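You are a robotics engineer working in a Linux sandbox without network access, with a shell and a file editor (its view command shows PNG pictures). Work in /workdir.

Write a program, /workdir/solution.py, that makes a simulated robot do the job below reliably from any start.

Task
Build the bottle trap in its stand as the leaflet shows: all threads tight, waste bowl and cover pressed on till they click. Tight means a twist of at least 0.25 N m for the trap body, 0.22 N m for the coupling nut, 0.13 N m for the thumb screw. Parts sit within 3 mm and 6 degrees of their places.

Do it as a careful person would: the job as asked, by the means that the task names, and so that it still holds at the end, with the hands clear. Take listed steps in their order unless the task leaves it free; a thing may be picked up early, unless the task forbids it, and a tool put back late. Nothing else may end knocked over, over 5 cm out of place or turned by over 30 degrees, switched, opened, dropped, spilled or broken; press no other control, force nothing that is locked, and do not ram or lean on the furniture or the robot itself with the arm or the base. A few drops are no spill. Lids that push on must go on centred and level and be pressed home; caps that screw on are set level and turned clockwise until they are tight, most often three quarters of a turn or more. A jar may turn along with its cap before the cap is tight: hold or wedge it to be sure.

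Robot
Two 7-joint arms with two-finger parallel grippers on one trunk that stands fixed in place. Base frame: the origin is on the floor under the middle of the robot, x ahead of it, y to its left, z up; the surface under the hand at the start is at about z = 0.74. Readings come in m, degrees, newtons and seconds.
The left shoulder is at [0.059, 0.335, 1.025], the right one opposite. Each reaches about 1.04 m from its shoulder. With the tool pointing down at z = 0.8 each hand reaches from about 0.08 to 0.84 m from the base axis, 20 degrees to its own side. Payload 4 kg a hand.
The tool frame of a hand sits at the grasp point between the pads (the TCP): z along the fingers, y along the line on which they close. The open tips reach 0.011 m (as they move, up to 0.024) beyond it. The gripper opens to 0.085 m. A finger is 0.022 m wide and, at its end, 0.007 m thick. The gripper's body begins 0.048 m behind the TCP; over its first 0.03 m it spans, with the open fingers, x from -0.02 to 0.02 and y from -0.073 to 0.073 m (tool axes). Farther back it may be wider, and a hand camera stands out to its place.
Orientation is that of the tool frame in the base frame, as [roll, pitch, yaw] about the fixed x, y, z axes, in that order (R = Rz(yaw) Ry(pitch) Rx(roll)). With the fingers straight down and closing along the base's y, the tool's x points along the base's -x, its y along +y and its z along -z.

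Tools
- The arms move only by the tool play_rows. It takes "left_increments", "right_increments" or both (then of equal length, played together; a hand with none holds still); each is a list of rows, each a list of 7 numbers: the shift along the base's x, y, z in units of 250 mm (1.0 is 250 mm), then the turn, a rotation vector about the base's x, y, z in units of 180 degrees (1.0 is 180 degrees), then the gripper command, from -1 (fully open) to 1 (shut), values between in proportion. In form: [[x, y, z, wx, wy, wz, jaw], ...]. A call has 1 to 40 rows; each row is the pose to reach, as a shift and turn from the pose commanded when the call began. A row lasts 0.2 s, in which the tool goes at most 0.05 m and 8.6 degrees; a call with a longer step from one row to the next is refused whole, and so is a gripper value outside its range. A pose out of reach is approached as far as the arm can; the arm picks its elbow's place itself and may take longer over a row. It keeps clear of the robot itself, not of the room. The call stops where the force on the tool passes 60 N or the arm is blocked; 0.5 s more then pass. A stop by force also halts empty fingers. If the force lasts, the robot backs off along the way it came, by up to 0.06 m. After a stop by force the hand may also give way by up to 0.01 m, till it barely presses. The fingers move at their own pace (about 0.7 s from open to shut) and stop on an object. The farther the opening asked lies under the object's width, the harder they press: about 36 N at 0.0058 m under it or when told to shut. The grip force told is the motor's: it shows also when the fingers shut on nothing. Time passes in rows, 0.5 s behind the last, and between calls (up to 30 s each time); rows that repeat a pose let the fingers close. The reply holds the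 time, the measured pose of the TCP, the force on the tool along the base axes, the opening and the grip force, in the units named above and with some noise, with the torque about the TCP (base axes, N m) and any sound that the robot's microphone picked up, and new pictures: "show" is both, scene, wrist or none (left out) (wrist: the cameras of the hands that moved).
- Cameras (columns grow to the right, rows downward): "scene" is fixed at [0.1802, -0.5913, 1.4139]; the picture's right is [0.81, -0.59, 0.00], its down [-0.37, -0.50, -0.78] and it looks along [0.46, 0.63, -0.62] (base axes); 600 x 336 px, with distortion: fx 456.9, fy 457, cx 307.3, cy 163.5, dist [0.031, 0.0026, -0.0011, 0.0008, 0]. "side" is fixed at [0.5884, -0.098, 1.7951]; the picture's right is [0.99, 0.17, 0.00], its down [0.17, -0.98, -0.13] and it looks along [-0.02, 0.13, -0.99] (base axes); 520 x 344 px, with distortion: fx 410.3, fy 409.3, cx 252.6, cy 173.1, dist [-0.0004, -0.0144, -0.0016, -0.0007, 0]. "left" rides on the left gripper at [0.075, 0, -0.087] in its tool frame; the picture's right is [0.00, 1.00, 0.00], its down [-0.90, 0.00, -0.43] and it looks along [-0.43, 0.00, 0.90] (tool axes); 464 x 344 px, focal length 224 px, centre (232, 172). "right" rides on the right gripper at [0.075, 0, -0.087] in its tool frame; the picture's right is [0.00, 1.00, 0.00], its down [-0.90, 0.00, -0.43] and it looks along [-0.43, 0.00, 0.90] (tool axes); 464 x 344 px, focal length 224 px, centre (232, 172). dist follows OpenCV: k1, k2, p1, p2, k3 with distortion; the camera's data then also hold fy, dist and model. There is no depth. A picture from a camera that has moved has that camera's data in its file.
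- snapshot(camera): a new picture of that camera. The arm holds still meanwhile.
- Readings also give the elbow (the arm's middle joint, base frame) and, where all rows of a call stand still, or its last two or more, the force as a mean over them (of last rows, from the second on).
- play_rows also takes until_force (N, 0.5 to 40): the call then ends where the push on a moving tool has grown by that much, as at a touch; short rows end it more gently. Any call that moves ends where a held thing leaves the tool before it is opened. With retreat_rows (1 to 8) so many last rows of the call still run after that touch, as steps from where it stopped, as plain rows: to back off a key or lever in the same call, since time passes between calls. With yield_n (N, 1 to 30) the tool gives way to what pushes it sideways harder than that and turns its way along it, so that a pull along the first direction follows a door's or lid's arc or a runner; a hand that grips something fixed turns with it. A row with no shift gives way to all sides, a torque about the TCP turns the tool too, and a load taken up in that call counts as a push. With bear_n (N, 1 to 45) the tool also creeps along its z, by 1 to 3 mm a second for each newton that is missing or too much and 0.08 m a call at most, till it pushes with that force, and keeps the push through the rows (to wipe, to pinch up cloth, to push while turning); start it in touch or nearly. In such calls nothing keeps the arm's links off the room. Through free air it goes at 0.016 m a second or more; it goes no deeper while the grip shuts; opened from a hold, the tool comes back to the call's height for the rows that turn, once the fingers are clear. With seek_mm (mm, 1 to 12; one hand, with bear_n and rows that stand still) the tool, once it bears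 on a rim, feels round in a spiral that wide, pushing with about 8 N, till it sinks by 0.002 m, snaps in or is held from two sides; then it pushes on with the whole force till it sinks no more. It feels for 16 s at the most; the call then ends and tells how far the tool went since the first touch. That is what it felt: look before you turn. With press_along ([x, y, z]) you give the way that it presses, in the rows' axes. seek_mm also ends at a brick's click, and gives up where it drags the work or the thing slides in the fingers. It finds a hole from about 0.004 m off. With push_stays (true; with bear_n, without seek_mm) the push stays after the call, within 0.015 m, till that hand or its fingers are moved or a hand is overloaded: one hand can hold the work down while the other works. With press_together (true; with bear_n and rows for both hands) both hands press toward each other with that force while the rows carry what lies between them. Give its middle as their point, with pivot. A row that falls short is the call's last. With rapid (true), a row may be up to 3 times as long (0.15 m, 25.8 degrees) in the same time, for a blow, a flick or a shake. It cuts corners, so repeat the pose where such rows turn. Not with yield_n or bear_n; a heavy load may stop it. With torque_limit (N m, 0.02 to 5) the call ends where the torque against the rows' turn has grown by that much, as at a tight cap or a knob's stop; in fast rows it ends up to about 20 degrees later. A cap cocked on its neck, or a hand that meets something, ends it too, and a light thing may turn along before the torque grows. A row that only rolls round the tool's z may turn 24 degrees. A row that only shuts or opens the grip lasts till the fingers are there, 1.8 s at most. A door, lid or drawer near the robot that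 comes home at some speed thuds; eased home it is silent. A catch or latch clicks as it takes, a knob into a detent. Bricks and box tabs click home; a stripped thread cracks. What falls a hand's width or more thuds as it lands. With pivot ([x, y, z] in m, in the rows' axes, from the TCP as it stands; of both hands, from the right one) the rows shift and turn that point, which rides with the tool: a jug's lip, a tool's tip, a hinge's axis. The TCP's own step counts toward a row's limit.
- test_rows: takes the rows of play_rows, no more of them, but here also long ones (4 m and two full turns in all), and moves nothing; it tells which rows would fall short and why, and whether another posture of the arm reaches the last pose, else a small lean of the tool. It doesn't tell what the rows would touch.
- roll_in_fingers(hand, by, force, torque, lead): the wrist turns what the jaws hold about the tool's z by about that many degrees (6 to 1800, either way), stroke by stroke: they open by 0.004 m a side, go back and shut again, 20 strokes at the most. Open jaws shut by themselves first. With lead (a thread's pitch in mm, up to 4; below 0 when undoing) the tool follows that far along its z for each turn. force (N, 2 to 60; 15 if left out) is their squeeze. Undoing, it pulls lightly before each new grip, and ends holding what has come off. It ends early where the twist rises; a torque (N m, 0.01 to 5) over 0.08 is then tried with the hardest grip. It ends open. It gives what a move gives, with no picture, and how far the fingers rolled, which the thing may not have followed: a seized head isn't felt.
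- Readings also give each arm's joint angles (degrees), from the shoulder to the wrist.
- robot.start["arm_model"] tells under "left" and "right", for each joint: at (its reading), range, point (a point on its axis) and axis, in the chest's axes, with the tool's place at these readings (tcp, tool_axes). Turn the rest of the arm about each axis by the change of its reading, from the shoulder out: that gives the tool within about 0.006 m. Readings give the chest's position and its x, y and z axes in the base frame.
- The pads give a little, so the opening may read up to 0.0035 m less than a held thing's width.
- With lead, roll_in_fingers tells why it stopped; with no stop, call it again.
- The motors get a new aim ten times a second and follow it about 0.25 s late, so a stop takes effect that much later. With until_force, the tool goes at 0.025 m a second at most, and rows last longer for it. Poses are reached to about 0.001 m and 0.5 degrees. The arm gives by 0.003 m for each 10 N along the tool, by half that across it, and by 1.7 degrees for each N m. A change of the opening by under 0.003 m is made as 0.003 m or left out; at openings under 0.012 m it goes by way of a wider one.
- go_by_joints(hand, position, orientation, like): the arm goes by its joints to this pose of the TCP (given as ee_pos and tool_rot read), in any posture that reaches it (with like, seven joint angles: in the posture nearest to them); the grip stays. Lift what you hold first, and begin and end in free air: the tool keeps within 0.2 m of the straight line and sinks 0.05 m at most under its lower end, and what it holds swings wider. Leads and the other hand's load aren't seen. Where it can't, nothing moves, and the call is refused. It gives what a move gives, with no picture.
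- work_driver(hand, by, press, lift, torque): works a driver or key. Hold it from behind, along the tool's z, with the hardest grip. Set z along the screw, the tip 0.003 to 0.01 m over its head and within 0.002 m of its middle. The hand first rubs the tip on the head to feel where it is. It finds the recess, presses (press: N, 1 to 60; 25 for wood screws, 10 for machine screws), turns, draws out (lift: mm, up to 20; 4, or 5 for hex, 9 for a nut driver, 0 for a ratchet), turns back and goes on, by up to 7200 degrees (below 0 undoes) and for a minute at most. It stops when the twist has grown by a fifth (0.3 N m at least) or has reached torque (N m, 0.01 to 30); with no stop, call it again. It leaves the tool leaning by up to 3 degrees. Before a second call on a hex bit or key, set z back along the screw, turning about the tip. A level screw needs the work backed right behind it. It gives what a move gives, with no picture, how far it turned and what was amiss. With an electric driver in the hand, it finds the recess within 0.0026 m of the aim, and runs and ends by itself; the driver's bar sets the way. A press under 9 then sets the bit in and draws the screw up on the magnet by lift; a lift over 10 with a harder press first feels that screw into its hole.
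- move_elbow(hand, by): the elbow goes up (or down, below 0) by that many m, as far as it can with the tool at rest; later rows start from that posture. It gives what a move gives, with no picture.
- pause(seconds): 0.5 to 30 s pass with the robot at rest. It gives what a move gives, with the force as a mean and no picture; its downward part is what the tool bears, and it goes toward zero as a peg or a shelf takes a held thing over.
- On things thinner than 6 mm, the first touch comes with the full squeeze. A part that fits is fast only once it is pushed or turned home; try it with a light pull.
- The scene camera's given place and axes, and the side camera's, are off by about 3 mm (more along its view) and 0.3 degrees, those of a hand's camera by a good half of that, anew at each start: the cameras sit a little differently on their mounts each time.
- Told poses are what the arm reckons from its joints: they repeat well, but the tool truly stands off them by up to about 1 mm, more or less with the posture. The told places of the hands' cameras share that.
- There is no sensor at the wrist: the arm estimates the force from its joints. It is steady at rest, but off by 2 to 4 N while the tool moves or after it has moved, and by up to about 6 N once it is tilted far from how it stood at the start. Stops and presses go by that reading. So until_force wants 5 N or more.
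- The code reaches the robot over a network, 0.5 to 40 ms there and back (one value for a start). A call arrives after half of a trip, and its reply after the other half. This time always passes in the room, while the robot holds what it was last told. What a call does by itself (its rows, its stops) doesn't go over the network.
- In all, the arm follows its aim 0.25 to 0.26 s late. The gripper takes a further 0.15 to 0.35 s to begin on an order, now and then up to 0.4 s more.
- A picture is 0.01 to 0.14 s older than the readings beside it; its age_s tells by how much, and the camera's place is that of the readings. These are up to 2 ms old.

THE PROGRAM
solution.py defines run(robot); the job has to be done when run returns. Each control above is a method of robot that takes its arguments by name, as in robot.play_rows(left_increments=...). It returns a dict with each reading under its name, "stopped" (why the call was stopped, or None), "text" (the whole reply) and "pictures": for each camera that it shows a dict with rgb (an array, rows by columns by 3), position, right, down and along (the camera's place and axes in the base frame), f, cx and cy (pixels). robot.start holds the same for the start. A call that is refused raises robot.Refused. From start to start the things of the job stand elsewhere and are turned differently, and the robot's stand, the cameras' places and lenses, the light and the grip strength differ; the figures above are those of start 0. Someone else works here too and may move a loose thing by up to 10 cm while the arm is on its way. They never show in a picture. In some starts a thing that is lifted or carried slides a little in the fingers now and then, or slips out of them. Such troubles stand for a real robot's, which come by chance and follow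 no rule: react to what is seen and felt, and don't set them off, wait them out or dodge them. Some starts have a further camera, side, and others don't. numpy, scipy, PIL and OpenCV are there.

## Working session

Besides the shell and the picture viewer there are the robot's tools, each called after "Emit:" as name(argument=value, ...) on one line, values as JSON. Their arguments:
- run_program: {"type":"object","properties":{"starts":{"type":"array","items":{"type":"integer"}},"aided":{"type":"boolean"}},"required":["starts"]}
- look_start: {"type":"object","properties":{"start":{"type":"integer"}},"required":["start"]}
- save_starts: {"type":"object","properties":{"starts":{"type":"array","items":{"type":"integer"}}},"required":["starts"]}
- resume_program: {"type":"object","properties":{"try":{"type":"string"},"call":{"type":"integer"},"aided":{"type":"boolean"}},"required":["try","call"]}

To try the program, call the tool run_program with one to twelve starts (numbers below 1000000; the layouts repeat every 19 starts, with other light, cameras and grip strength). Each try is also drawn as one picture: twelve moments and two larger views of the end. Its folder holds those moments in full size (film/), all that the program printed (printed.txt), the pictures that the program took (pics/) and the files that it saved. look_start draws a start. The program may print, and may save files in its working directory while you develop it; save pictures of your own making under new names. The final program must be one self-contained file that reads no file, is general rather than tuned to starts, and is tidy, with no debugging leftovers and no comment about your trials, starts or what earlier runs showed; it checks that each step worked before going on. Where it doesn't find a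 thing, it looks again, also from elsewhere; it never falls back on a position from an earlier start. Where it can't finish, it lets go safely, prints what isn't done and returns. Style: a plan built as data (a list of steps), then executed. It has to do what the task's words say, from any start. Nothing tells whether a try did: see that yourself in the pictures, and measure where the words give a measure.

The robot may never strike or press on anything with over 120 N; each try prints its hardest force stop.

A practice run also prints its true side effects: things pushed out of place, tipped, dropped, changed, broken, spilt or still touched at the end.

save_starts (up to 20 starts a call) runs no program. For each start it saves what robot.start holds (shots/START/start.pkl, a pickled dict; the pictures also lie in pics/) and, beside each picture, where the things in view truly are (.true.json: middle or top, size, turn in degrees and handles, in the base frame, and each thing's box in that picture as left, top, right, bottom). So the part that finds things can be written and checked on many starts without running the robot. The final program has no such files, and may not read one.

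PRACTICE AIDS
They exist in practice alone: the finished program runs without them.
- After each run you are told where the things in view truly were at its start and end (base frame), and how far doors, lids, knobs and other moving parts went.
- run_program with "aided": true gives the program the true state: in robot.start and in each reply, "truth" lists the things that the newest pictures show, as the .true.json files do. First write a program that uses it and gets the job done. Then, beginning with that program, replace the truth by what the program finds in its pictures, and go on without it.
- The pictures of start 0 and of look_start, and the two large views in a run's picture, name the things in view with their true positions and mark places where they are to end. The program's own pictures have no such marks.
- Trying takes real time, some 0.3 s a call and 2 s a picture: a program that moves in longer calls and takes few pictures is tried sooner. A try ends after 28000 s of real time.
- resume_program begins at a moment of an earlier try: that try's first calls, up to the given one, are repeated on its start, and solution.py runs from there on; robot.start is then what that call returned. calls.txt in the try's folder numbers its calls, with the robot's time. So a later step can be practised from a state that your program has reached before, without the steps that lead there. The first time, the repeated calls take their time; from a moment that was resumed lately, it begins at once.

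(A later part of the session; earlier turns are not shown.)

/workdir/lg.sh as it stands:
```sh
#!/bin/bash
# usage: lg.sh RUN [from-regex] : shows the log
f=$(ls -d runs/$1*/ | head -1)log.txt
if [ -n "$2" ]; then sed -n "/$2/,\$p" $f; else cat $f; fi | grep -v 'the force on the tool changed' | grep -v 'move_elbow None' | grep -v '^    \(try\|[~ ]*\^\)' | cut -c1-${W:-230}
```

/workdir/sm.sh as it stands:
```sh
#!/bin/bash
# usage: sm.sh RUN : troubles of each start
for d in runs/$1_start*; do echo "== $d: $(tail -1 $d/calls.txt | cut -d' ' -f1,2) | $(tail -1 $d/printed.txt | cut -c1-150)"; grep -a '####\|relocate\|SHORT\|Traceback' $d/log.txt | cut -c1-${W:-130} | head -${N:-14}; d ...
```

Emit:
run_program(starts=[0,2,7,8,10,11], aided=true)

```text
start 0: the program ran to its end; ended at 1803 s after 1455 calls; force stops 0; side effects: none; picture: runs/058_start0/film.png
truly, at the start (base frame, m): trap cup middle [0.511, 0.181, 0.785], turned -90.0 degrees; hair sieve middle [0.601, 0.181, 0.78], turned -90.0 degrees; cup seal middle [0.691, 0.181, 0.765], turned -90.0 degrees; dip pipe middle [0.513, 0.086, 0.819], turned -21.0 degrees; pipe washer middle [0.511, 0.271, 0.766], turned -90.0 degrees; slip ring middle [0.511, 0.356, 0.765], turned -90.0 degrees; waste gasket middle [0.601, -0.079, 0.765], turned -90.0 degrees; fibre washer middle [0.691, -0.079, 0.765], turned -90.0 degrees; waste strainer middle [0.553, -0.219, 0.765], turned 159.0 degrees; trap body middle [0.691, 0.291, 0.794], turned 90.0 degrees; coupling nut middle [0.576, 0.321, 0.77], turned 169.0 degrees; waste bowl middle [0.511, -0.079, 0.78], turned -90.0 degrees; thumb screw middle [0.705, -0.267, 0.765], turned -179.0 degrees; waste cover middle [0.638, -0.216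, 0.765], turned 0.0 degrees; trap stand middle [0.636, 0.051, 0.773], turned -90.0 degrees; trap parts board middle [0.596, 0.051, 0.759], turned -90.0 degrees
truly, at the end (base frame, m): trap cup middle [0.637, 0.051, 0.805], turned -30.0 degrees; hair sieve middle [0.638, 0.05, 0.819], turned -106.0 degrees; cup seal middle [0.638, 0.051, 0.818], turned -125.0 degrees; dip pipe middle [0.638, 0.05, 0.888], turned -20.0 degrees; pipe washer middle [0.638, 0.05, 0.903], turned -128.0 degrees; slip ring middle [0.638, 0.05, 0.909], turned -63.0 degrees; waste gasket middle [0.638, 0.051, 0.976], turned -105.0 degrees; fibre washer middle [0.638, 0.051, 0.981], turned -150.0 degrees; waste strainer middle [0.638, 0.051, 0.976], turned 173.0 degrees; trap body middle [0.639, 0.031, 0.859], turned -84.0 degrees; coupling nut middle [0.637, 0.051, 0.901], turned 155.0 degrees; waste bowl middle [0.638, 0.05, 0.958], turned -75.0 degrees; thumb screw middle [0.638, 0.05, 0.979], turned 50.0 degrees; waste cover middle [0.638, 0.05, 0.999], turned 30.0 degrees; brown mailer left front ear middle [0.469, -0.511, 0.741], turned to -0.0 degrees (shut 90.0, open 0.0); brown mailer left inner wall middle [0.558, -0.433, 0.741], turned to 0.0 degrees (shut 90.0, open 0.0)
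truly, parts that move: brown mailer left front ear turns from 90 (shut) to 0 (open) degrees: -0 at the start, -0 to -0 on the way, -0 at the end; brown mailer left inner wall turns from 90 (shut) to 0 (open) degrees: 0 at the start, 0 to 0 on the way, 0 at the end; brown mailer left outer wall turns from 90 (shut) to 0 (open) degrees: -0 at the start, -0 to -0 on the way, -0 at the end
The bottle trap is built.

start 2: the program ran to its end; ended at 1811 s after 1453 calls; force stops 0; side effects: none; picture: runs/058_start2/film.png
truly, at the start (base frame, m): trap cup middle [0.461, 0.181, 0.785], turned -90.0 degrees; hair sieve middle [0.551, 0.181, 0.78], turned -90.0 degrees; cup seal middle [0.641, 0.181, 0.765], turned -90.0 degrees; dip pipe middle [0.623, 0.267, 0.819], turned -53.0 degrees; pipe washer middle [0.461, 0.271, 0.766], turned -90.0 degrees; slip ring middle [0.461, 0.356, 0.765], turned -90.0 degrees; waste gasket middle [0.551, -0.079, 0.765], turned -90.0 degrees; fibre washer middle [0.641, -0.079, 0.765], turned -90.0 degrees; waste strainer middle [0.456, -0.228, 0.765], turned 28.0 degrees; trap body middle [0.637, 0.352, 0.781], turned -2.0 degrees; coupling nut middle [0.543, 0.391, 0.77], turned -122.0 degrees; waste bowl middle [0.461, -0.079, 0.78], turned -90.0 degrees; thumb screw middle [0.477, 0.039, 0.765], turned 21.0 degrees; waste cover middle [0.667, -0.196, 0.765], turned 148.0 degrees; trap stand middle [0.586, 0.051, 0.773], turned -90.0 degrees; trap parts board middle [0.546, 0.051, 0.759], turned -90.0 degrees
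truly, at the end (base frame, m): trap cup middle [0.586, 0.05, 0.805], turned -91.0 degrees; hair sieve middle [0.586, 0.049, 0.819], turned -134.0 degrees; cup seal middle [0.586, 0.05, 0.818], turned -91.0 degrees; dip pipe middle [0.586, 0.05, 0.888], turned -79.0 degrees; pipe washer middle [0.586, 0.049, 0.903], turned -98.0 degrees; slip ring middle [0.587, 0.05, 0.909], turned 178.0 degrees; waste gasket middle [0.586, 0.049, 0.976], turned -79.0 degrees; fibre washer middle [0.586, 0.049, 0.981], turned -146.0 degrees; waste strainer middle [0.586, 0.05, 0.976], turned 25.0 degrees; trap body middle [0.587, 0.03, 0.859], turned -87.0 degrees; coupling nut middle [0.586, 0.05, 0.901], turned -166.0 degrees; waste bowl middle [0.586, 0.05, 0.958], turned -74.0 degrees; thumb screw middle [0.586, 0.05, 0.979], turned 49.0 degrees; waste cover middle [0.586, 0.05, 0.999], turned 164.0 degrees; brown mailer left front ear middle [0.42, -0.511, 0.741], turned to -0.0 degrees (shut 90.0, open 0.0); brown mailer left inner wall middle [0.509, -0.433, 0.741], turned to 0.0 degrees (shut 90.0, open 0.0)
truly, parts that move: brown mailer left front ear turns from 90 (shut) to 0 (open) degrees: -0 at the start, -0 to -0 on the way, -0 at the end; brown mailer left inner wall turns from 90 (shut) to 0 (open) degrees: 0 at the start, 0 to 0 on the way, 0 at the end; brown mailer left wall top turns from 90 (shut) to 0 (open) degrees: 0 at the start, 0 to 0 on the way, 0 at the end
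The bottle trap is built.

start 7: the program ran to its end; ended at 1396 s after 1007 calls; force stops 0; side effects: none; picture: runs/058_start7/film.png
truly, at the start (base frame, m): trap cup middle [0.461, 0.131, 0.785], turned -90.0 degrees; hair sieve middle [0.46, 0.032, 0.78], turned -22.0 degrees; cup seal middle [0.641, 0.131, 0.765], turned -90.0 degrees; dip pipe middle [0.551, 0.221, 0.819], turned -90.0 degrees; pipe washer middle [0.461, 0.221, 0.766], turned -90.0 degrees; slip ring middle [0.461, 0.306, 0.765], turned -90.0 degrees; waste gasket middle [0.551, -0.129, 0.765], turned -90.0 degrees; fibre washer middle [0.641, -0.129, 0.765], turned -90.0 degrees; waste strainer middle [0.478, -0.285, 0.765], turned -161.0 degrees; trap body middle [0.641, 0.241, 0.794], turned 90.0 degrees; coupling nut middle [0.544, 0.335, 0.77], turned 14.0 degrees; waste bowl middle [0.461, -0.129, 0.78], turned -90.0 degrees; thumb screw middle [0.492, -0.203, 0.765], turned -143.0 degrees; waste cover middle [0.59, -0.21, 0.765], turned 71.0 degrees; trap stand middle [0.586, 0.001, 0.773], turned -90.0 degrees; trap parts board middle [0.546, 0.001, 0.759], turned -90.0 degrees
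truly, at the end (base frame, m): trap cup middle [0.586, 0.002, 0.805], turned -152.0 degrees; hair sieve middle [0.586, 0.002, 0.819], turned -23.0 degrees; cup seal middle [0.586, 0.002, 0.818], turned -92.0 degrees; dip pipe middle [0.586, 0.002, 0.888], turned -112.0 degrees; pipe washer middle [0.586, 0.001, 0.903], turned -119.0 degrees; slip ring middle [0.587, 0.001, 0.909], turned 172.0 degrees; waste gasket middle [0.587, 0.001, 0.976], turned -90.0 degrees; fibre washer middle [0.595, -0.108, 0.764], turned -77.0 degrees; waste strainer middle [0.465, -0.251, 0.765], turned -160.0 degrees; trap body middle [0.587, -0.018, 0.859], turned -88.0 degrees; coupling nut middle [0.586, 0.002, 0.901], turned -34.0 degrees; waste bowl middle [0.586, 0.002, 0.958], turned -90.0 degrees; thumb screw middle [0.463, -0.323, 0.765], turned 157.0 degrees; waste cover middle [0.547, -0.296, 0.765], turned 11.0 degrees; brown mailer left front ear middle [0.42, -0.561, 0.741], turned to -0.0 degrees (shut 90.0, open 0.0); brown mailer left inner wall middle [0.509, -0.483, 0.741], turned to 0.0 degrees (shut 90.0, open 0.0)
truly, parts that move: brown mailer left inner wall turns from 90 (shut) to 0 (open) degrees: 0 at the start, 0 to 0 on the way, 0 at the end; brown mailer left front ear turns from 90 (shut) to 0 (open) degrees: -0 at the start, -0 to -0 on the way, -0 at the end
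Stopped: no hand can get at the fibre washer. Not done: place the fibre washer, place the waste strainer, place the thumb screw, screw the thumb screw, place the waste cover, press the waste cover

start 8: the program ran to its end; ended at 1904 s after 1498 calls; force stops 0; side effects: none; picture: runs/058_start8/film.png
truly, at the start (base frame, m): trap cup middle [0.557, -0.099, 0.785], turned -154.0 degrees; hair sieve middle [0.666, 0.048, 0.78], turned 123.0 degrees; cup seal middle [0.741, 0.031, 0.765], turned -90.0 degrees; dip pipe middle [0.621, 0.14, 0.819], turned -90.0 degrees; pipe washer middle [0.561, 0.121, 0.766], turned -90.0 degrees; slip ring middle [0.561, 0.206, 0.765], turned -90.0 degrees; waste gasket middle [0.651, -0.229, 0.765], turned -90.0 degrees; fibre washer middle [0.741, -0.229, 0.765], turned -90.0 degrees; waste strainer middle [0.599, -0.383, 0.765], turned -127.0 degrees; trap body middle [0.734, 0.189, 0.781], turned -107.0 degrees; coupling nut middle [0.651, 0.206, 0.77], turned -90.0 degrees; waste bowl middle [0.561, -0.229, 0.78], turned -90.0 degrees; thumb screw middle [0.704, -0.317, 0.765], turned 70.0 degrees; waste cover middle [0.778, -0.372, 0.765], turned -140.0 degrees; trap parts board middle [0.646, -0.099, 0.759], turned -90.0 degrees; trap stand middle [0.686, -0.099, 0.773], turned -90.0 degrees
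truly, at the end (base frame, m): trap cup middle [0.688, -0.098, 0.805], turned -152.0 degrees; hair sieve middle [0.689, -0.098, 0.819], turned 80.0 degrees; cup seal middle [0.688, -0.098, 0.818], turned -53.0 degrees; dip pipe middle [0.689, -0.098, 0.888], turned -127.0 degrees; pipe washer middle [0.689, -0.098, 0.903], turned -100.0 degrees; slip ring middle [0.689, -0.098, 0.909], turned -140.0 degrees; waste gasket middle [0.688, -0.098, 0.976], turned -111.0 degrees; fibre washer middle [0.688, -0.098, 0.981], turned -179.0 degrees; waste strainer middle [0.688, -0.099, 0.976], turned -147.0 degrees; trap body middle [0.688, -0.118, 0.859], turned -89.0 degrees; coupling nut middle [0.688, -0.098, 0.901], turned -152.0 degrees; waste bowl middle [0.689, -0.098, 0.958], turned -89.0 degrees; thumb screw middle [0.689, -0.098, 0.979], turned 138.0 degrees; waste cover middle [0.689, -0.098, 0.999], turned -126.0 degrees; brown mailer left front ear middle [0.52, -0.661, 0.741], turned to -0.0 degrees (shut 90.0, open 0.0); cup divider middle [0.693, 0.534, 0.806], turned -90.0 degrees
truly, parts that move: brown mailer left front ear turns from 90 (shut) to 0 (open) degrees: -0 at the start, -0 to -0 on the way, -0 at the end; brown mailer left inner wall turns from 90 (shut) to 0 (open) degrees: 0 at the start, 0 to 0 on the way, 0 at the end
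The bottle trap is built.

start 10: the program ran to its end; ended at 1850 s after 1493 calls; force stops 0; side effects: none; picture: runs/058_start10/film.png
truly, at the start (base frame, m): trap cup middle [0.517, 0.127, 0.785], turned -2.0 degrees; hair sieve middle [0.601, 0.181, 0.78], turned -90.0 degrees; cup seal middle [0.691, 0.181, 0.765], turned -90.0 degrees; dip pipe middle [0.601, 0.271, 0.819], turned -90.0 degrees; pipe washer middle [0.511, 0.271, 0.766], turned -90.0 degrees; slip ring middle [0.511, 0.356, 0.765], turned -90.0 degrees; waste gasket middle [0.601, -0.079, 0.765], turned -90.0 degrees; fibre washer middle [0.691, -0.079, 0.765], turned -90.0 degrees; waste strainer middle [0.505, -0.223, 0.765], turned 92.0 degrees; trap body middle [0.715, 0.309, 0.781], turned 63.0 degrees; coupling nut middle [0.577, 0.384, 0.77], turned 5.0 degrees; waste bowl middle [0.511, -0.079, 0.78], turned -90.0 degrees; thumb screw middle [0.606, -0.271, 0.765], turned 38.0 degrees; waste cover middle [0.723, -0.255, 0.765], turned 38.0 degrees; trap parts board middle [0.596, 0.051, 0.759], turned -90.0 degrees; trap stand middle [0.636, 0.051, 0.773], turned -90.0 degrees
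truly, at the end (base frame, m): trap cup middle [0.637, 0.052, 0.805], turned -92.0 degrees; hair sieve middle [0.636, 0.051, 0.819], turned -79.0 degrees; cup seal middle [0.637, 0.052, 0.818], turned -78.0 degrees; dip pipe middle [0.637, 0.052, 0.888], turned -112.0 degrees; pipe washer middle [0.637, 0.052, 0.903], turned -125.0 degrees; waste gasket middle [0.637, 0.052, 0.976], turned -98.0 degrees; fibre washer middle [0.637, 0.052, 0.981], turned -143.0 degrees; waste strainer middle [0.637, 0.052, 0.976], turned 93.0 degrees; trap body middle [0.637, 0.032, 0.859], turned -88.0 degrees; coupling nut middle [0.637, 0.052, 0.901], turned -38.0 degrees; waste bowl middle [0.637, 0.052, 0.958], turned -76.0 degrees; thumb screw middle [0.637, 0.052, 0.979], turned 64.0 degrees; waste cover middle [0.637, 0.052, 0.999], turned 68.0 degrees; brown mailer left front ear middle [0.47, -0.511, 0.741], turned to -0.0 degrees (shut 90.0, open 0.0); brown mailer left inner wall middle [0.559, -0.433, 0.741], turned to 0.0 degrees (shut 90.0, open 0.0); brown mailer left wall top middle [0.559, -0.467, 0.741], turned to 0.0 degrees (shut 90.0, open 0.0)
truly, parts that move: brown mailer left front ear turns from 90 (shut) to 0 (open) degrees: -0 at the start, -0 to -0 on the way, -0 at the end; brown mailer left inner wall turns from 90 (shut) to 0 (open) degrees: 0 at the start, 0 to 0 on the way, 0 at the end; brown mailer left wall top turns from 90 (shut) to 0 (open) degrees: 0 at the start, 0 to 0 on the way, 0 at the end; brown mailer left back ear turns from 90 (shut) to 0 (open) degrees: 0 at the start, 0 to 0 on the way, 0 at the end
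The bottle trap is built.

start 11: the program ran to its end; ended at 2126 s after 1699 calls; force stops 0; side effects: none; picture: runs/058_start11/film.png
truly, at the start (base frame, m): trap cup middle [0.511, 0.081, 0.785], turned -90.0 degrees; hair sieve middle [0.513, -0.009, 0.78], turned 91.0 degrees; cup seal middle [0.691, 0.081, 0.765], turned -90.0 degrees; dip pipe middle [0.719, 0.259, 0.819], turned -106.0 degrees; pipe washer middle [0.511, 0.171, 0.766], turned -90.0 degrees; slip ring middle [0.511, 0.256, 0.765], turned -90.0 degrees; waste gasket middle [0.601, -0.179, 0.765], turned -90.0 degrees; fibre washer middle [0.691, -0.179, 0.765], turned -90.0 degrees; waste strainer middle [0.514, -0.335, 0.765], turned -65.0 degrees; trap body middle [0.695, 0.187, 0.781], turned 175.0 degrees; coupling nut middle [0.587, 0.249, 0.77], turned -57.0 degrees; waste bowl middle [0.696, -0.363, 0.78], turned -54.0 degrees; thumb screw middle [0.637, -0.235, 0.765], turned 30.0 degrees; waste cover middle [0.691, -0.269, 0.765], turned -90.0 degrees; trap parts board middle [0.596, -0.049, 0.759], turned -90.0 degrees; trap stand middle [0.636, -0.049, 0.773], turned -90.0 degrees
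truly, at the end (base frame, m): trap cup middle [0.635, -0.05, 0.805], turned -152.0 degrees; hair sieve middle [0.635, -0.05, 0.819], turned 111.0 degrees; cup seal middle [0.636, -0.05, 0.818], turned -107.0 degrees; dip pipe middle [0.635, -0.05, 0.888], turned -139.0 degrees; pipe washer middle [0.635, -0.051, 0.903], turned -94.0 degrees; slip ring middle [0.636, -0.05, 0.909], turned -66.0 degrees; waste gasket middle [0.636, -0.051, 0.976], turned -97.0 degrees; fibre washer middle [0.635, -0.05, 0.981], turned -146.0 degrees; waste strainer middle [0.635, -0.051, 0.976], turned -51.0 degrees; trap body middle [0.636, -0.07, 0.859], turned -89.0 degrees; coupling nut middle [0.635, -0.05, 0.901], turned -90.0 degrees; waste bowl middle [0.635, -0.05, 0.958], turned -26.0 degrees; thumb screw middle [0.635, -0.05, 0.979], turned 14.0 degrees; waste cover middle [0.635, -0.05, 0.999], turned -60.0 degrees; brown mailer left front ear middle [0.47, -0.611, 0.741], turned to -0.0 degrees (shut 90.0, open 0.0); brown mailer left inner wall middle [0.559, -0.533, 0.741], turned to 0.0 degrees (shut 90.0, open 0.0)
truly, parts that move: brown mailer left inner wall turns from 90 (shut) to 0 (open) degrees: 0 at the start, 0 to 0 on the way, 0 at the end; brown mailer left front ear turns from 90 (shut) to 0 (open) degrees: -0 at the start, -0 to -0 on the way, -0 at the end
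The bottle trap is built.
```

```bash
cd /workdir; ./sm.sh 058; for s in 0 2 8 10 11; do echo "== $s"; grep -a 'depth \|free \|start yaw\|  yaw' runs/058_start$s/log.txt | sed 's/\[ *-\?0\.[^]]*\]//' | cut -c1-140; done
```

```text
== runs/058_start0: 1455 1802.5 | The bottle trap is built.
  69  144.5      SHORT l [512.3 180.9 851.3] F[ 0.7 -0.5 -1.2] T[0.03 0.18 0.03] w 40.4 g 0 near 3 4 [512.3 181.  850.8] gap [0.47
  69  144.5  recover #### Trouble('the left hand did not arrive (stopped in row 4 (left hand): the held thing left the tool; the c
 233  330.4  recover #### Misplaced('the cup seal does not sit right')
 256  371.2  recover #### Misplaced('the cup seal does not sit right')
 889 1164.2    relocate ('thumb screw', {})
== runs/058_start10: 1493 1849.8 | The bottle trap is built.
 214  294.5  recover #### Misplaced('the cup seal does not sit right')
 245  345.0    relocate ('trap body', {'upright': True})
 522  696.5      SHORT l [622.   54.1 999.5] F[-1.9  0.1  1. ] T[-0.03 -0.32  0.23] w 17.8 g 0 near 0 2 [622.1  53.1 993.8] gap [5
 522  696.5  recover #### Trouble('the left hand did not arrive (it fell short)')
 861 1124.0  recover #### Misplaced('the waste gasket does not sit right')
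== runs/058_start11: 1699 2125.9 | The bottle trap is built.
 262  373.1  recover #### Trouble('the hair sieve does not go in')
 366  489.6  recover #### Misplaced('the cup seal does not sit right')
 396  539.0    relocate ('trap body', {'upright': True})
 396  539.0    relocate ('trap body', {})
 442  612.9    relocate ('trap body', {'upright': True})
 939 1298.8    SHORT r [ 635.3  -50.  1027. ] F[-1.2 -0.5  2.4] T[0.02 0.23 0.08] w 36.9 g 0 near 1 2 [ 635.1  -50.6 1026.9] gap [
 939 1298.8  recover #### Trouble('the right hand did not arrive (stopped in row 2 (right hand): the held thing left the tool; the
1034 1401.8      SHORT r [ 608.   -51.1 1028.1] F[ 0.  -0.4  2.3] T[-0.03  0.09 -0.1 ] w 17.2 g 0 near 1 2 [ 608.7  -51.1 1034.3] 
1034 1401.8  recover #### Trouble('the right hand did not arrive (it fell short)')
== runs/058_start2: 1453 1810.9 | The bottle trap is built.
 106  187.1  recover #### Trouble('moved: hair sieve')
 193  281.5  recover #### Misplaced('the cup seal does not sit right')
 225  332.9    relocate ('trap body', {'upright': True})
 225  332.9    relocate ('trap body', {})
 265  399.3    relocate ('trap body', {'upright': True})
 845 1115.7  recover #### Misplaced('the waste gasket does not sit right')
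== runs/058_start7: 1007 1396.0 | Stopped: no hand can get at the fibre washer. Not done: place the fibre washer, place the waste strainer, place the thumb screw, screw the thumb screw
 180  258.8  recover #### Misplaced('the cup seal does not sit right')
 793 1014.3    SHORT r [ 539.4  -27.3 1013. ] F[ 2.4 -0.1 -1. ] T[ 0.09  0.32 -0.11] w 5.2 g 2 near 13 14 [ 539.5  -26.9 1013.1] g
 793 1014.3  recover #### Trouble('the right hand did not arrive (stopped in row 14 (right hand): the held thing left the tool; th
 812 1042.8    relocate ('fibre washer', {})
 826 1073.3    relocate ('waste cover', {})
 868 1132.5    relocate ('fibre washer', {})
 882 1159.2    relocate ('thumb screw', {})
 899 1188.9  recover #### Trouble('moved: waste strainer')
 902 1193.4    relocate ('fibre washer', {})
 915 1222.7    relocate ('thumb screw', {})
 957 1277.4    relocate ('fibre washer', {})
 972 1308.6  recover #### Trouble('no hand can get at the fibre washer')
 975 1318.5    relocate ('fibre washer', {})
 988 1346.8  recover #### Trouble('no hand can get at the fibre washer')
== runs/058_start8: 1498 1903.7 | The bottle trap is built.
 121  202.9    relocate ('cup seal', {})
 226  360.7  recover #### Misplaced('the cup seal does not sit right')
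 256  409.2    relocate ('trap body', {'upright': True})
 835 1156.4    SHORT r [ 676.2 -120.3 1016.5] F[ 0.5 -1.3 -1.7] T[ 0.08 -0.04  0.11] w 0.0 g 29 near 0 1 [ 676.  -120.  1016.3] ga
 835 1156.4  recover #### Trouble('the right hand did not arrive (stopped in row 1 (right hand): the held thing left the tool; the
== 0
1021 1332.6  start yaw [-163.0, -166.0, -135.0, -76.0]
1136 1501.0  yaw [-163.0, -169.0, -137.0, -76.0]
1164 1525.7  free 0.007 F -0.1
1189 1546.8  depth 4 twist 0.172 F 3.6 dz -3.6 g 36 w 18.0  [178.0, -172.0, -139.0, -76.0]
1223 1576.5  depth 8 twist 0.166 F 6.6 dz -5.2 g 36 w 18.0  [137.0, -175.0, -142.0, -76.0]
1257 1607.3  depth 12 twist 0.188 F 8.7 dz -7.3 g 36 w 17.6  [121.0, -179.0, -145.0, -76.0]
1291 1636.9  depth 16 twist 0.248 F 11.3 dz -7.9 g 35 w 18.0  [83.0, 175.0, -150.0, -77.0]
1319 1661.1  depth 20 twist 0.360 F 15.9 dz -8.2 g 36 w 17.6  [54.0, 173.0, -151.0, -77.0]
1347 1684.8  depth 26 twist 0.434 F 22.8 dz -8.1 g 36 w 18.0  [47.0, 171.0, -153.0, -77.0]
1379 1711.0  free 0.052 F -0.5 [48.0, 172.0, -152.0, -76.0]
== 2
1042 1379.6  start yaw [-164.0, 42.0, -135.0, -75.0]
1142 1530.1  yaw [-169.0, 38.0, -137.0, -74.0]
1170 1553.3  free -0.098 F -0.8
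1201 1578.1  depth 4 twist 0.201 F 4.4 dz -2.7 g 44 w 17.5  [170.0, 34.0, -139.0, -75.0]
1235 1607.3  depth 8 twist 0.244 F 6.8 dz -4.2 g 45 w 17.5  [104.0, 30.0, -143.0, -75.0]
1269 1636.0  depth 12 twist 0.260 F 10.9 dz -6.1 g 45 w 17.9  [48.0, 27.0, -146.0, -75.0]
1303 1663.0  depth 16 twist 0.334 F 13.3 dz -8.8 g 45 w 17.9  [47.0, 26.0, -146.0, -75.0]
1331 1686.1  depth 20 twist 0.307 F 16.7 dz -8.9 g 45 w 17.9  [48.0, 25.0, -146.0, -75.0]
1365 1713.6  depth 26 twist 0.420 F 24.4 dz -8.8 g 45 w 17.9  [47.0, 24.0, -147.0, -75.0]
1392 1735.1  free -0.088 F -0.8 [48.0, 25.0, -146.0, -74.0]
== 8
1044 1428.3  start yaw [-74.0, -111.0, -150.0, -88.0]
1178 1624.5  yaw [-72.0, -116.0, -153.0, -88.0]
1204 1643.6  free 0.033 F -0.9
1235 1668.7  depth 4 twist 0.150 F 3.8 dz -3.9 g 36 w 17.9  [-85.0, -119.0, -155.0, -88.0]
1263 1693.0  depth 8 twist 0.138 F 6.6 dz -5.5 g 36 w 17.9  [-125.0, -122.0, -157.0, -88.0]
1294 1718.7  depth 12 twist 0.165 F 7.6 dz -7.5 g 36 w 17.9  [-137.0, -126.0, -161.0, -89.0]
1328 1746.9  depth 16 twist 0.236 F 11.1 dz -7.2 g 36 w 17.9  [-155.0, -132.0, -166.0, -89.0]
1362 1775.2  depth 20 twist 0.311 F 15.6 dz -7.7 g 36 w 17.9  [-178.0, -142.0, -175.0, -89.0]
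1396 1804.0  depth 26 twist 0.510 F 23.4 dz -8.4 g 35 w 17.9  [137.0, -148.0, 180.0, -90.0]
1422 1825.7  free 0.048 F -0.9 [138.0, -147.0, -179.0, -89.0]
== 10
1065 1391.6  start yaw [-149.0, 106.0, -136.0, -75.0]
1172 1554.5  yaw [-146.0, 102.0, -138.0, -75.0]
1200 1578.7  free 0.138 F 1.4
1231 1603.8  depth 4 twist 0.131 F 3.4 dz -2.8 g 32 w 17.8  [-175.0, 98.0, -141.0, -75.0]
1265 1631.6  depth 8 twist 0.182 F 5.3 dz -4.8 g 32 w 17.8  [107.0, 97.0, -141.0, -76.0]
1299 1662.4  depth 12 twist 0.196 F 7.1 dz -8.1 g 32 w 17.8  [94.0, 97.0, -141.0, -76.0]
1333 1690.2  depth 16 twist 0.242 F 11.3 dz -7.9 g 32 w 17.8  [85.0, 96.0, -142.0, -76.0]
1364 1715.8  depth 20 twist 0.299 F 15.3 dz -8.0 g 32 w 17.8  [72.0, 94.0, -143.0, -76.0]
1393 1739.9  depth 26 twist 0.423 F 22.6 dz -8.2 g 32 w 17.8  [63.0, 92.0, -144.0, -77.0]
1425 1765.3  free 0.127 F 1.8 [64.0, 93.0, -143.0, -76.0]
== 11
1243 1648.2  start yaw [162.0, -32.0, -134.0, -25.0]
1382 1842.7  yaw [162.0, -37.0, -137.0, -26.0]
1410 1863.3  free 0.055 F 1.3
1441 1888.5  depth 4 twist 0.161 F 3.9 dz -2.1 g 36 w 18.0  [147.0, -41.0, -139.0, -26.0]
1475 1916.7  depth 8 twist 0.138 F 5.8 dz -4.9 g 36 w 17.6  [105.0, -44.0, -141.0, -26.0]
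1509 1947.7  depth 12 twist 0.169 F 8.4 dz -7.2 g 36 w 17.6  [63.0, -45.0, -142.0, -26.0]
1543 1976.2  depth 16 twist 0.254 F 11.3 dz -8.5 g 36 w 18.0  [47.0, -47.0, -144.0, -27.0]
1577 2006.0  depth 20 twist 0.246 F 15.7 dz -8.5 g 36 w 18.0  [28.0, -49.0, -145.0, -27.0]
1611 2035.9  depth 26 twist 0.457 F 21.5 dz -8.8 g 36 w 18.0  [13.0, -52.0, -147.0, -27.0]
1643 2061.8  free -0.019 F 1.6 [14.0, -51.0, -146.0, -26.0]
```

```bash
cd /workdir && for s in 3 9 1; do for p in 'trap body' 'coupling nut'; do echo "== $s $p"; sed -n "/screw ==== $p/,/place ====/p" runs/056_start$s/log.txt | grep -a 'start yaw\| at \|free' | sed 's/sd.*F \[/F [/' | cut -c1-100 | awk 'NR<3||NR>9'; done; done
```

```text
== 3 trap body
 344  544.2  start yaw [-74.0, -90.0]
 395  615.0  free mean 0.086 F [0.5 0.4 1. ] [17.0, -92.0]
 437  640.7  at -26 mean 0.185 F [-1.8  0.4 19.2] [-44.0, -90.0]
 442  643.9  at -18 mean 0.133 F [-1.3 -1.2 19.3] [-52.0, -90.0]
 447  647.0  at -10 mean 0.150 F [-1.3 -1.3 18.5] [-60.0, -90.0]
 452  649.8  at -2 mean 0.120 F [-1.8 -0.9 17.7] [-68.0, -90.0]
 457  652.8  at 6 mean 0.170 F [-2.3 -0.6 20.2] [-76.0, -90.0]
 462  655.6  at 14 mean 0.260 F [-3.5 -4.3 19.8] [-83.0, -93.0]
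 467  658.5  at 22 mean 0.703 F [-2.7 -3.7 20.2] [-87.0, -93.0]
 472  661.4  at 30 mean 1.137 F [-4.8 -4.3 17.6] [-91.0, -94.0]
 483  668.9  free mean 0.151 F [0.  0.4 0.7] [-90.0, -93.0]
== 3 coupling nut
 698  945.3  start yaw [-138.0, -89.0]
 767 1029.0  free mean 0.166 F [-0.2 -0.6 -0.2] [-48.0, -90.0]
 809 1054.7  at -26 mean 0.168 F [ 1.9  0.2 18.3] [-111.0, -91.0]
 814 1057.6  at -18 mean 0.173 F [ 2.1  2.5 18. ] [-119.0, -91.0]
 819 1060.5  at -10 mean 0.272 F [ 4.1  1.7 18.5] [-127.0, -91.0]
 824 1063.3  at -2 mean 0.203 F [ 2.1  0.9 16.8] [-135.0, -91.0]
 829 1066.2  at 6 mean 0.320 F [ 2.8  2.  17.6] [-142.0, -91.0]
 834 1069.0  at 14 mean 0.498 F [ 2.7  1.4 18. ] [-149.0, -91.0]
 839 1071.9  at 22 mean 0.810 F [ 2.   1.3 16.9] [-155.0, -92.0]
 850 1079.5  free mean 0.165 F [ 0.5 -0.7  0.2] [-155.0, -91.0]
== 9 trap body
 234  351.6  start yaw [-72.0, -90.0]
 290  426.6  free mean 0.094 F [ 1.8 -0.7 -0.1] [19.0, -92.0]
 332  453.4  at -26 mean 0.085 F [-1.8  0.9 21.8] [-45.0, -90.0]
 337  456.6  at -18 mean 0.065 F [-1.2  2.5 21.1] [-53.0, -90.0]
 342  459.7  at -10 mean 0.110 F [-2.3  1.3 21.8] [-61.0, -90.0]
 347  462.8  at -2 mean 0.090 F [-1.7  2.5 20.3] [-69.0, -90.0]
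 352  466.0  at 6 mean 0.158 F [-3.1  2.4 20.2] [-76.0, -91.0]
 357  469.0  at 14 mean 0.340 F [-3.2 -0.4 20.5] [-83.0, -93.0]
 362  472.0  at 22 mean 0.583 F [ 0.6 -0.5 19. ] [-86.0, -93.0]
 367  475.2  at 30 mean 0.657 F [ 2.1 -1.6 18.7] [-87.0, -93.0]
 372  478.4  at 38 mean 0.882 F [ 2.2 -2.2 17.8] [-89.0, -93.0]
 383  486.2  free mean 0.096 F [2.9 0.2 0. ] [-89.0, -93.0]
== 9 coupling nut
 590  764.8  start yaw [-154.0, -86.0]
 658  848.8  free mean 0.044 F [1.7 0.7 0.1] [-65.0, -89.0]
 700  875.6  at -26 mean 0.002 F [-3.5 -3.6 20.4] [-129.0, -87.0]
 705  878.7  at -18 mean 0.005 F [-2.4 -2.  19.9] [-136.0, -87.0]
 710  881.7  at -10 mean 0.045 F [-1.9 -3.3 20.7] [-145.0, -87.0]
 715  884.8  at -2 mean 0.092 F [-1.2 -2.7 20.1] [-152.0, -87.0]
 720  887.8  at 6 mean 0.200 F [-1.4 -3.4 21.8] [-160.0, -88.0]
 725  890.8  at 14 mean 0.367 F [-1.3 -3.3 21.3] [-167.0, -89.0]
 730  893.8  at 22 mean 0.685 F [-1.6 -3.9 19.7] [-173.0, -90.0]
 741  901.8  free mean 0.075 F [ 0.4 -1.1  0.9] [-173.0, -89.0]
== 1 trap body
 336  505.9  start yaw [-72.0, -30.0]
 404  588.7  free mean 0.013 F [ 0.3 -2.2  2.4] [20.0, -32.0]
 446  614.4  at -26 mean 0.080 F [ 0.1 -3.  21.6] [-43.0, -32.0]
 451  617.5  at -18 mean 0.073 F [-1.1 -4.1 19.1] [-51.0, -32.0]
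 456  620.4  at -10 mean 0.050 F [-0.8 -3.  22. ] [-58.0, -32.0]
 461  623.3  at -2 mean 0.050 F [-2.5 -3.9 21.9] [-67.0, -32.0]
 466  626.3  at 6 mean 0.075 F [-2.2 -2.5 22.2] [-74.0, -32.0]
 471  629.2  at 14 mean 0.242 F [-0.6 -4.  19. ] [-82.0, -33.0]
 476  632.2  at 22 mean 0.470 F [-0.6 -3.8 19.8] [-86.0, -33.0]
 481  635.2  at 30 mean 0.920 F [-3.4 -6.2 21.3] [-89.0, -33.0]
 492  642.8  free mean 0.010 F [ 1.3 -0.8  2.7] [-89.0, -33.0]
== 1 coupling nut
 675  866.1  start yaw [31.0, -88.0]
 743  949.3  free mean -0.038 F [-0.5  1.2  1.1] [121.0, -89.0]
 785  975.0  at -26 mean 0.012 F [-2.3 -2.  19.2] [56.0, -89.0]
 790  977.9  at -18 mean -0.023 F [-1.4 -1.  19.5] [47.0, -89.0]
 795  980.8  at -10 mean 0.025 F [-1.5 -1.4 19.9] [40.0, -89.0]
 800  983.7  at -2 mean 0.110 F [-1.4  0.4 20.8] [32.0, -89.0]
 805  986.6  at 6 mean 0.198 F [-0.8 -0.3 19.9] [24.0, -89.0]
 810  989.5  at 14 mean 0.395 F [-1.4 -2.  18.2] [17.0, -90.0]
 815  992.4  at 22 mean 0.782 F [-1.8 -1.  17.6] [10.0, -91.0]
 826 1000.1  free mean -0.033 F [ 0.6 -0.7  3.5] [11.0, -91.0]
```

```bash
cd /workdir && W=210 ./lg.sh 058_start7 'place ==== fibre' | head -70
```

```text
 771  987.8  place ==== fibre washer
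 771  987.8    pick fibre washer right pitch 0 w 60 cost 4.1 posture [  0.62  58.02 -55.54] -> [ 0.69 89.74  2.27]
 776  996.3      confirm: 0.68/0.81 [ 641.6 -129.9  763.2] yaw 0.1 tilt 0.0 TRUE [ 641. -129.] yaw -90.0 tilt 0 z [0.763, 0.767]
 779  999.2      confirm: 0.83/0.81 [ 641.  -130.   763.3] yaw 0.0 tilt 0.0 TRUE [ 641. -129.] yaw -90.0 tilt 0 z [0.763, 0.767]
 791 1009.2      grip: r [ 641.1 -129.4  782.6] F[ 1.5 -0.7 -1.3] T[ 0.19  0.24 -0.24] w 58.8 g 35
 793 1014.3    ! play_rows stopped in row 14 (right hand): the held thing left the tool; the commanded pose is now the measured one heard: thud
 793 1014.3    SHORT r [ 539.4  -27.3 1013. ] F[ 2.4 -0.1 -1. ] T[ 0.09  0.32 -0.11] w 5.2 g 2 near 13 14 [ 539.5  -26.9 1013.1] gap [0.37 0.33] posture [ 0.64 83.64  2.53] last [ 539.5  -26.9 1013.1] [ 0.64 83
 793 1014.3  recover #### Trouble('the right hand did not arrive (stopped in row 14 (right hand): the held thing left the tool; the commanded pose is now the measured one)')
 797 1020.7  place ==== fibre washer
 797 1020.7    search ['fibre washer']
 812 1042.8    search: [('fibre washer', '[ 596.2 -109.9  761.7] yaw -0.3 tilt 11.5', 'TRUE [ 595. -108.] yaw -77.0 tilt 12 z [0.755, 0.773]')]
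 812 1042.8    relocate ('fibre washer', {})
 812 1042.8    search ['fibre washer']
 826 1073.3    search: [('fibre washer', '[ 595.6 -109.8  761.8] yaw 1.5 tilt 11.3', 'TRUE [ 595. -108.] yaw -77.0 tilt 12 z [0.755, 0.773]')]
 826 1073.3    relocate ('waste cover', {})
 826 1073.3      pick waste cover right pitch 0 w 58 cost 3.1 posture [  0.55  47.62 -31.8 ] -> [ 0.49 40.26 19.57]
 830 1084.0        confirm: 0.77/0.77 [ 590.6 -210.8  756.5] yaw -0.0 tilt 0.0 TRUE [ 590. -210.] yaw 71.0 tilt 0 z [0.756, 0.775]
 833 1086.9        confirm: 0.81/0.77 [ 590.2 -210.4  756.6] yaw -0.0 tilt 0.1 TRUE [ 590. -210.] yaw 71.0 tilt 0 z [0.756, 0.775]
 846 1099.7        grip: r [ 590.3 -209.9  784.6] F[ 1.6 -0.5 -2.2] T[ 0.06  0.2  -0.09] w 57.6 g 36
 851 1106.9      check_held: in hand [-0.9 -0.3 28. ] axis [  0.14   0.35 -57.3 ] | [ 546.8 -296.  1001.6] yaw -60.1 tilt 0.3 TRUE [ 547. -295.] yaw 11.0 tilt 1 z [1.001, 1.021]
 853 1111.8      feel: True r [ 548.  -297.   784.4] F[ 1.6  0.5 -0.5] T[-0.05  0.25 -0.1 ] w 57.6 g 36 goal [ 547.5 -297.3  780.3] foot 756.4
 853 1111.8      let_go  part [ 547.2 -296.7  756.4] yaw -60.0 tilt 0.2
 855 1113.8      search ['waste cover']
 868 1132.5      search: [('waste cover', '[ 547.6 -297.2  756.3] yaw -0.0 tilt 0.0', 'TRUE [ 547. -296.] yaw 11.0 tilt 0 z [0.756, 0.775]')]
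 868 1132.5    relocate ('fibre washer', {})
 868 1132.5    search ['fibre washer']
 882 1159.2    search: [('fibre washer', '[ 595.6 -109.7  761.9] yaw 1.3 tilt 11.3', 'TRUE [ 595. -108.] yaw -77.0 tilt 12 z [0.755, 0.773]')]
 882 1159.2    relocate ('thumb screw', {})
 882 1159.2      pick thumb screw right pitch 90 w 18 cost 2.6 posture [  0.46  35.48 -20.78] -> [ 0.4  28.86 10.06]
 886 1169.9          search ['waste strainer']
 899 1188.9          search: [('waste strainer', '[ 465.  -251.9  755.8] yaw -0.0 tilt 0.0', 'TRUE [ 465. -251.] yaw -160.0 tilt 0 z [0.756, 0.775]')]
 899 1188.9  recover #### Trouble('moved: waste strainer')
 902 1193.4  place ==== fibre washer
 902 1193.4    relocate ('fibre washer', {})
 902 1193.4    search ['fibre washer']
 915 1222.7    search: [('fibre washer', '[ 595.7 -109.7  761.6] yaw 0.9 tilt 11.1', 'TRUE [ 595. -108.] yaw -77.0 tilt 12 z [0.755, 0.773]')]
 915 1222.7    relocate ('thumb screw', {})
 915 1222.7      pick thumb screw right pitch 90 w 18 cost 3.8 posture [  0.46  36.06 -19.28] -> [  0.41  30.14 -64.41]
 919 1232.3        confirm: 0.63/0.61 [ 473.8 -215.   764.8] yaw -53.3 tilt 90.0 TRUE [ 491. -201.] yaw 126.0 tilt 90 z [0.754, 0.776]
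 922 1235.2        confirm: 0.62/0.61 [ 474.1 -215.   764.7] yaw -53.2 tilt 90.0 TRUE [ 491. -201.] yaw 126.0 tilt 90 z [0.754, 0.776]
 936 1246.6        grip: r [ 495.8 -198.6  782.2] F[ 1.1  0.  -1.9] T[-0.01  0.13 -0.12] w 18.0 g 35
 940 1251.7      check_held: in hand [-27.2  -0.   17.6] axis [57.3  -0.14 -0.17] | [ 455.2 -343.6 1010.3] yaw -23.4 tilt 90.1 TRUE [ 464. -323.] yaw 156.0 tilt 90 z [0.999, 1.022]
 942 1256.3      feel: True r [ 467.  -319.7  782.3] F[ 1.2 -0.3 -0.5] T[ 0.07  0.18 -0.18] w 17.6 g 36 goal [ 466.7 -319.4  778.3] foot 764.9
 942 1256.3      let_go  part [ 456.1 -344.7  764.9] yaw -23.4 tilt 90.0
 944 1258.6      search ['thumb screw']
 957 1277.4      search: [('thumb screw', '[ 454.3 -345.4  764.8] yaw -22.6 tilt 90.0', 'TRUE [ 463. -323.] yaw 157.0 tilt 90 z [0.753, 0.777]')]
 957 1277.4    relocate ('fibre washer', {})
 957 1277.4    search ['fibre washer']
 972 1308.6    search: [('fibre washer', '[ 595.7 -109.7  762. ] yaw -0.5 tilt 11.0', 'TRUE [ 595. -108.] yaw -77.0 tilt 12 z [0.755, 0.773]')]
 972 1308.6  recover #### Trouble('no hand can get at the fibre washer')
 975 1318.5  place ==== fibre washer
 975 1318.5    relocate ('fibre washer', {})
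 975 1318.5    search ['fibre washer']
 988 1346.8    search: [('fibre washer', '[ 595.8 -109.7  761.6] yaw 2.1 tilt 11.0', 'TRUE [ 595. -108.] yaw -77.0 tilt 12 z [0.755, 0.773]')]
 988 1346.8  recover #### Trouble('no hand can get at the fibre washer')
 991 1356.6  place ==== fibre washer
 991 1356.6    relocate ('fibre washer', {})
 991 1356.6    search ['fibre washer']
1004 1385.5    search: [('fibre washer', '[ 595.8 -109.6  761.7] yaw 1.6 tilt 10.9', 'TRUE [ 595. -108.] yaw -77.0 tilt 12 z [0.755, 0.773]')]
1007 1396.0  settle [0.3 0.4 2.1 0.3 0.5 1.3 0.9 0.3 0.1 0.3 0.3 0.4 0.3 1.  0.9 0.2 0.2 0.2 0.3 0.1 0.3 0.2 0.3 0.4 0.7 0.8 0.5 1.  0.3 0.8 0.4 0.7 0.3 0.8 1.1 0.5 0.9 0.4 1.  0.1 0.4 0.4 0.9 0.3 0.5 0.2 1.  1
 0.8 0.3 0.3]
```

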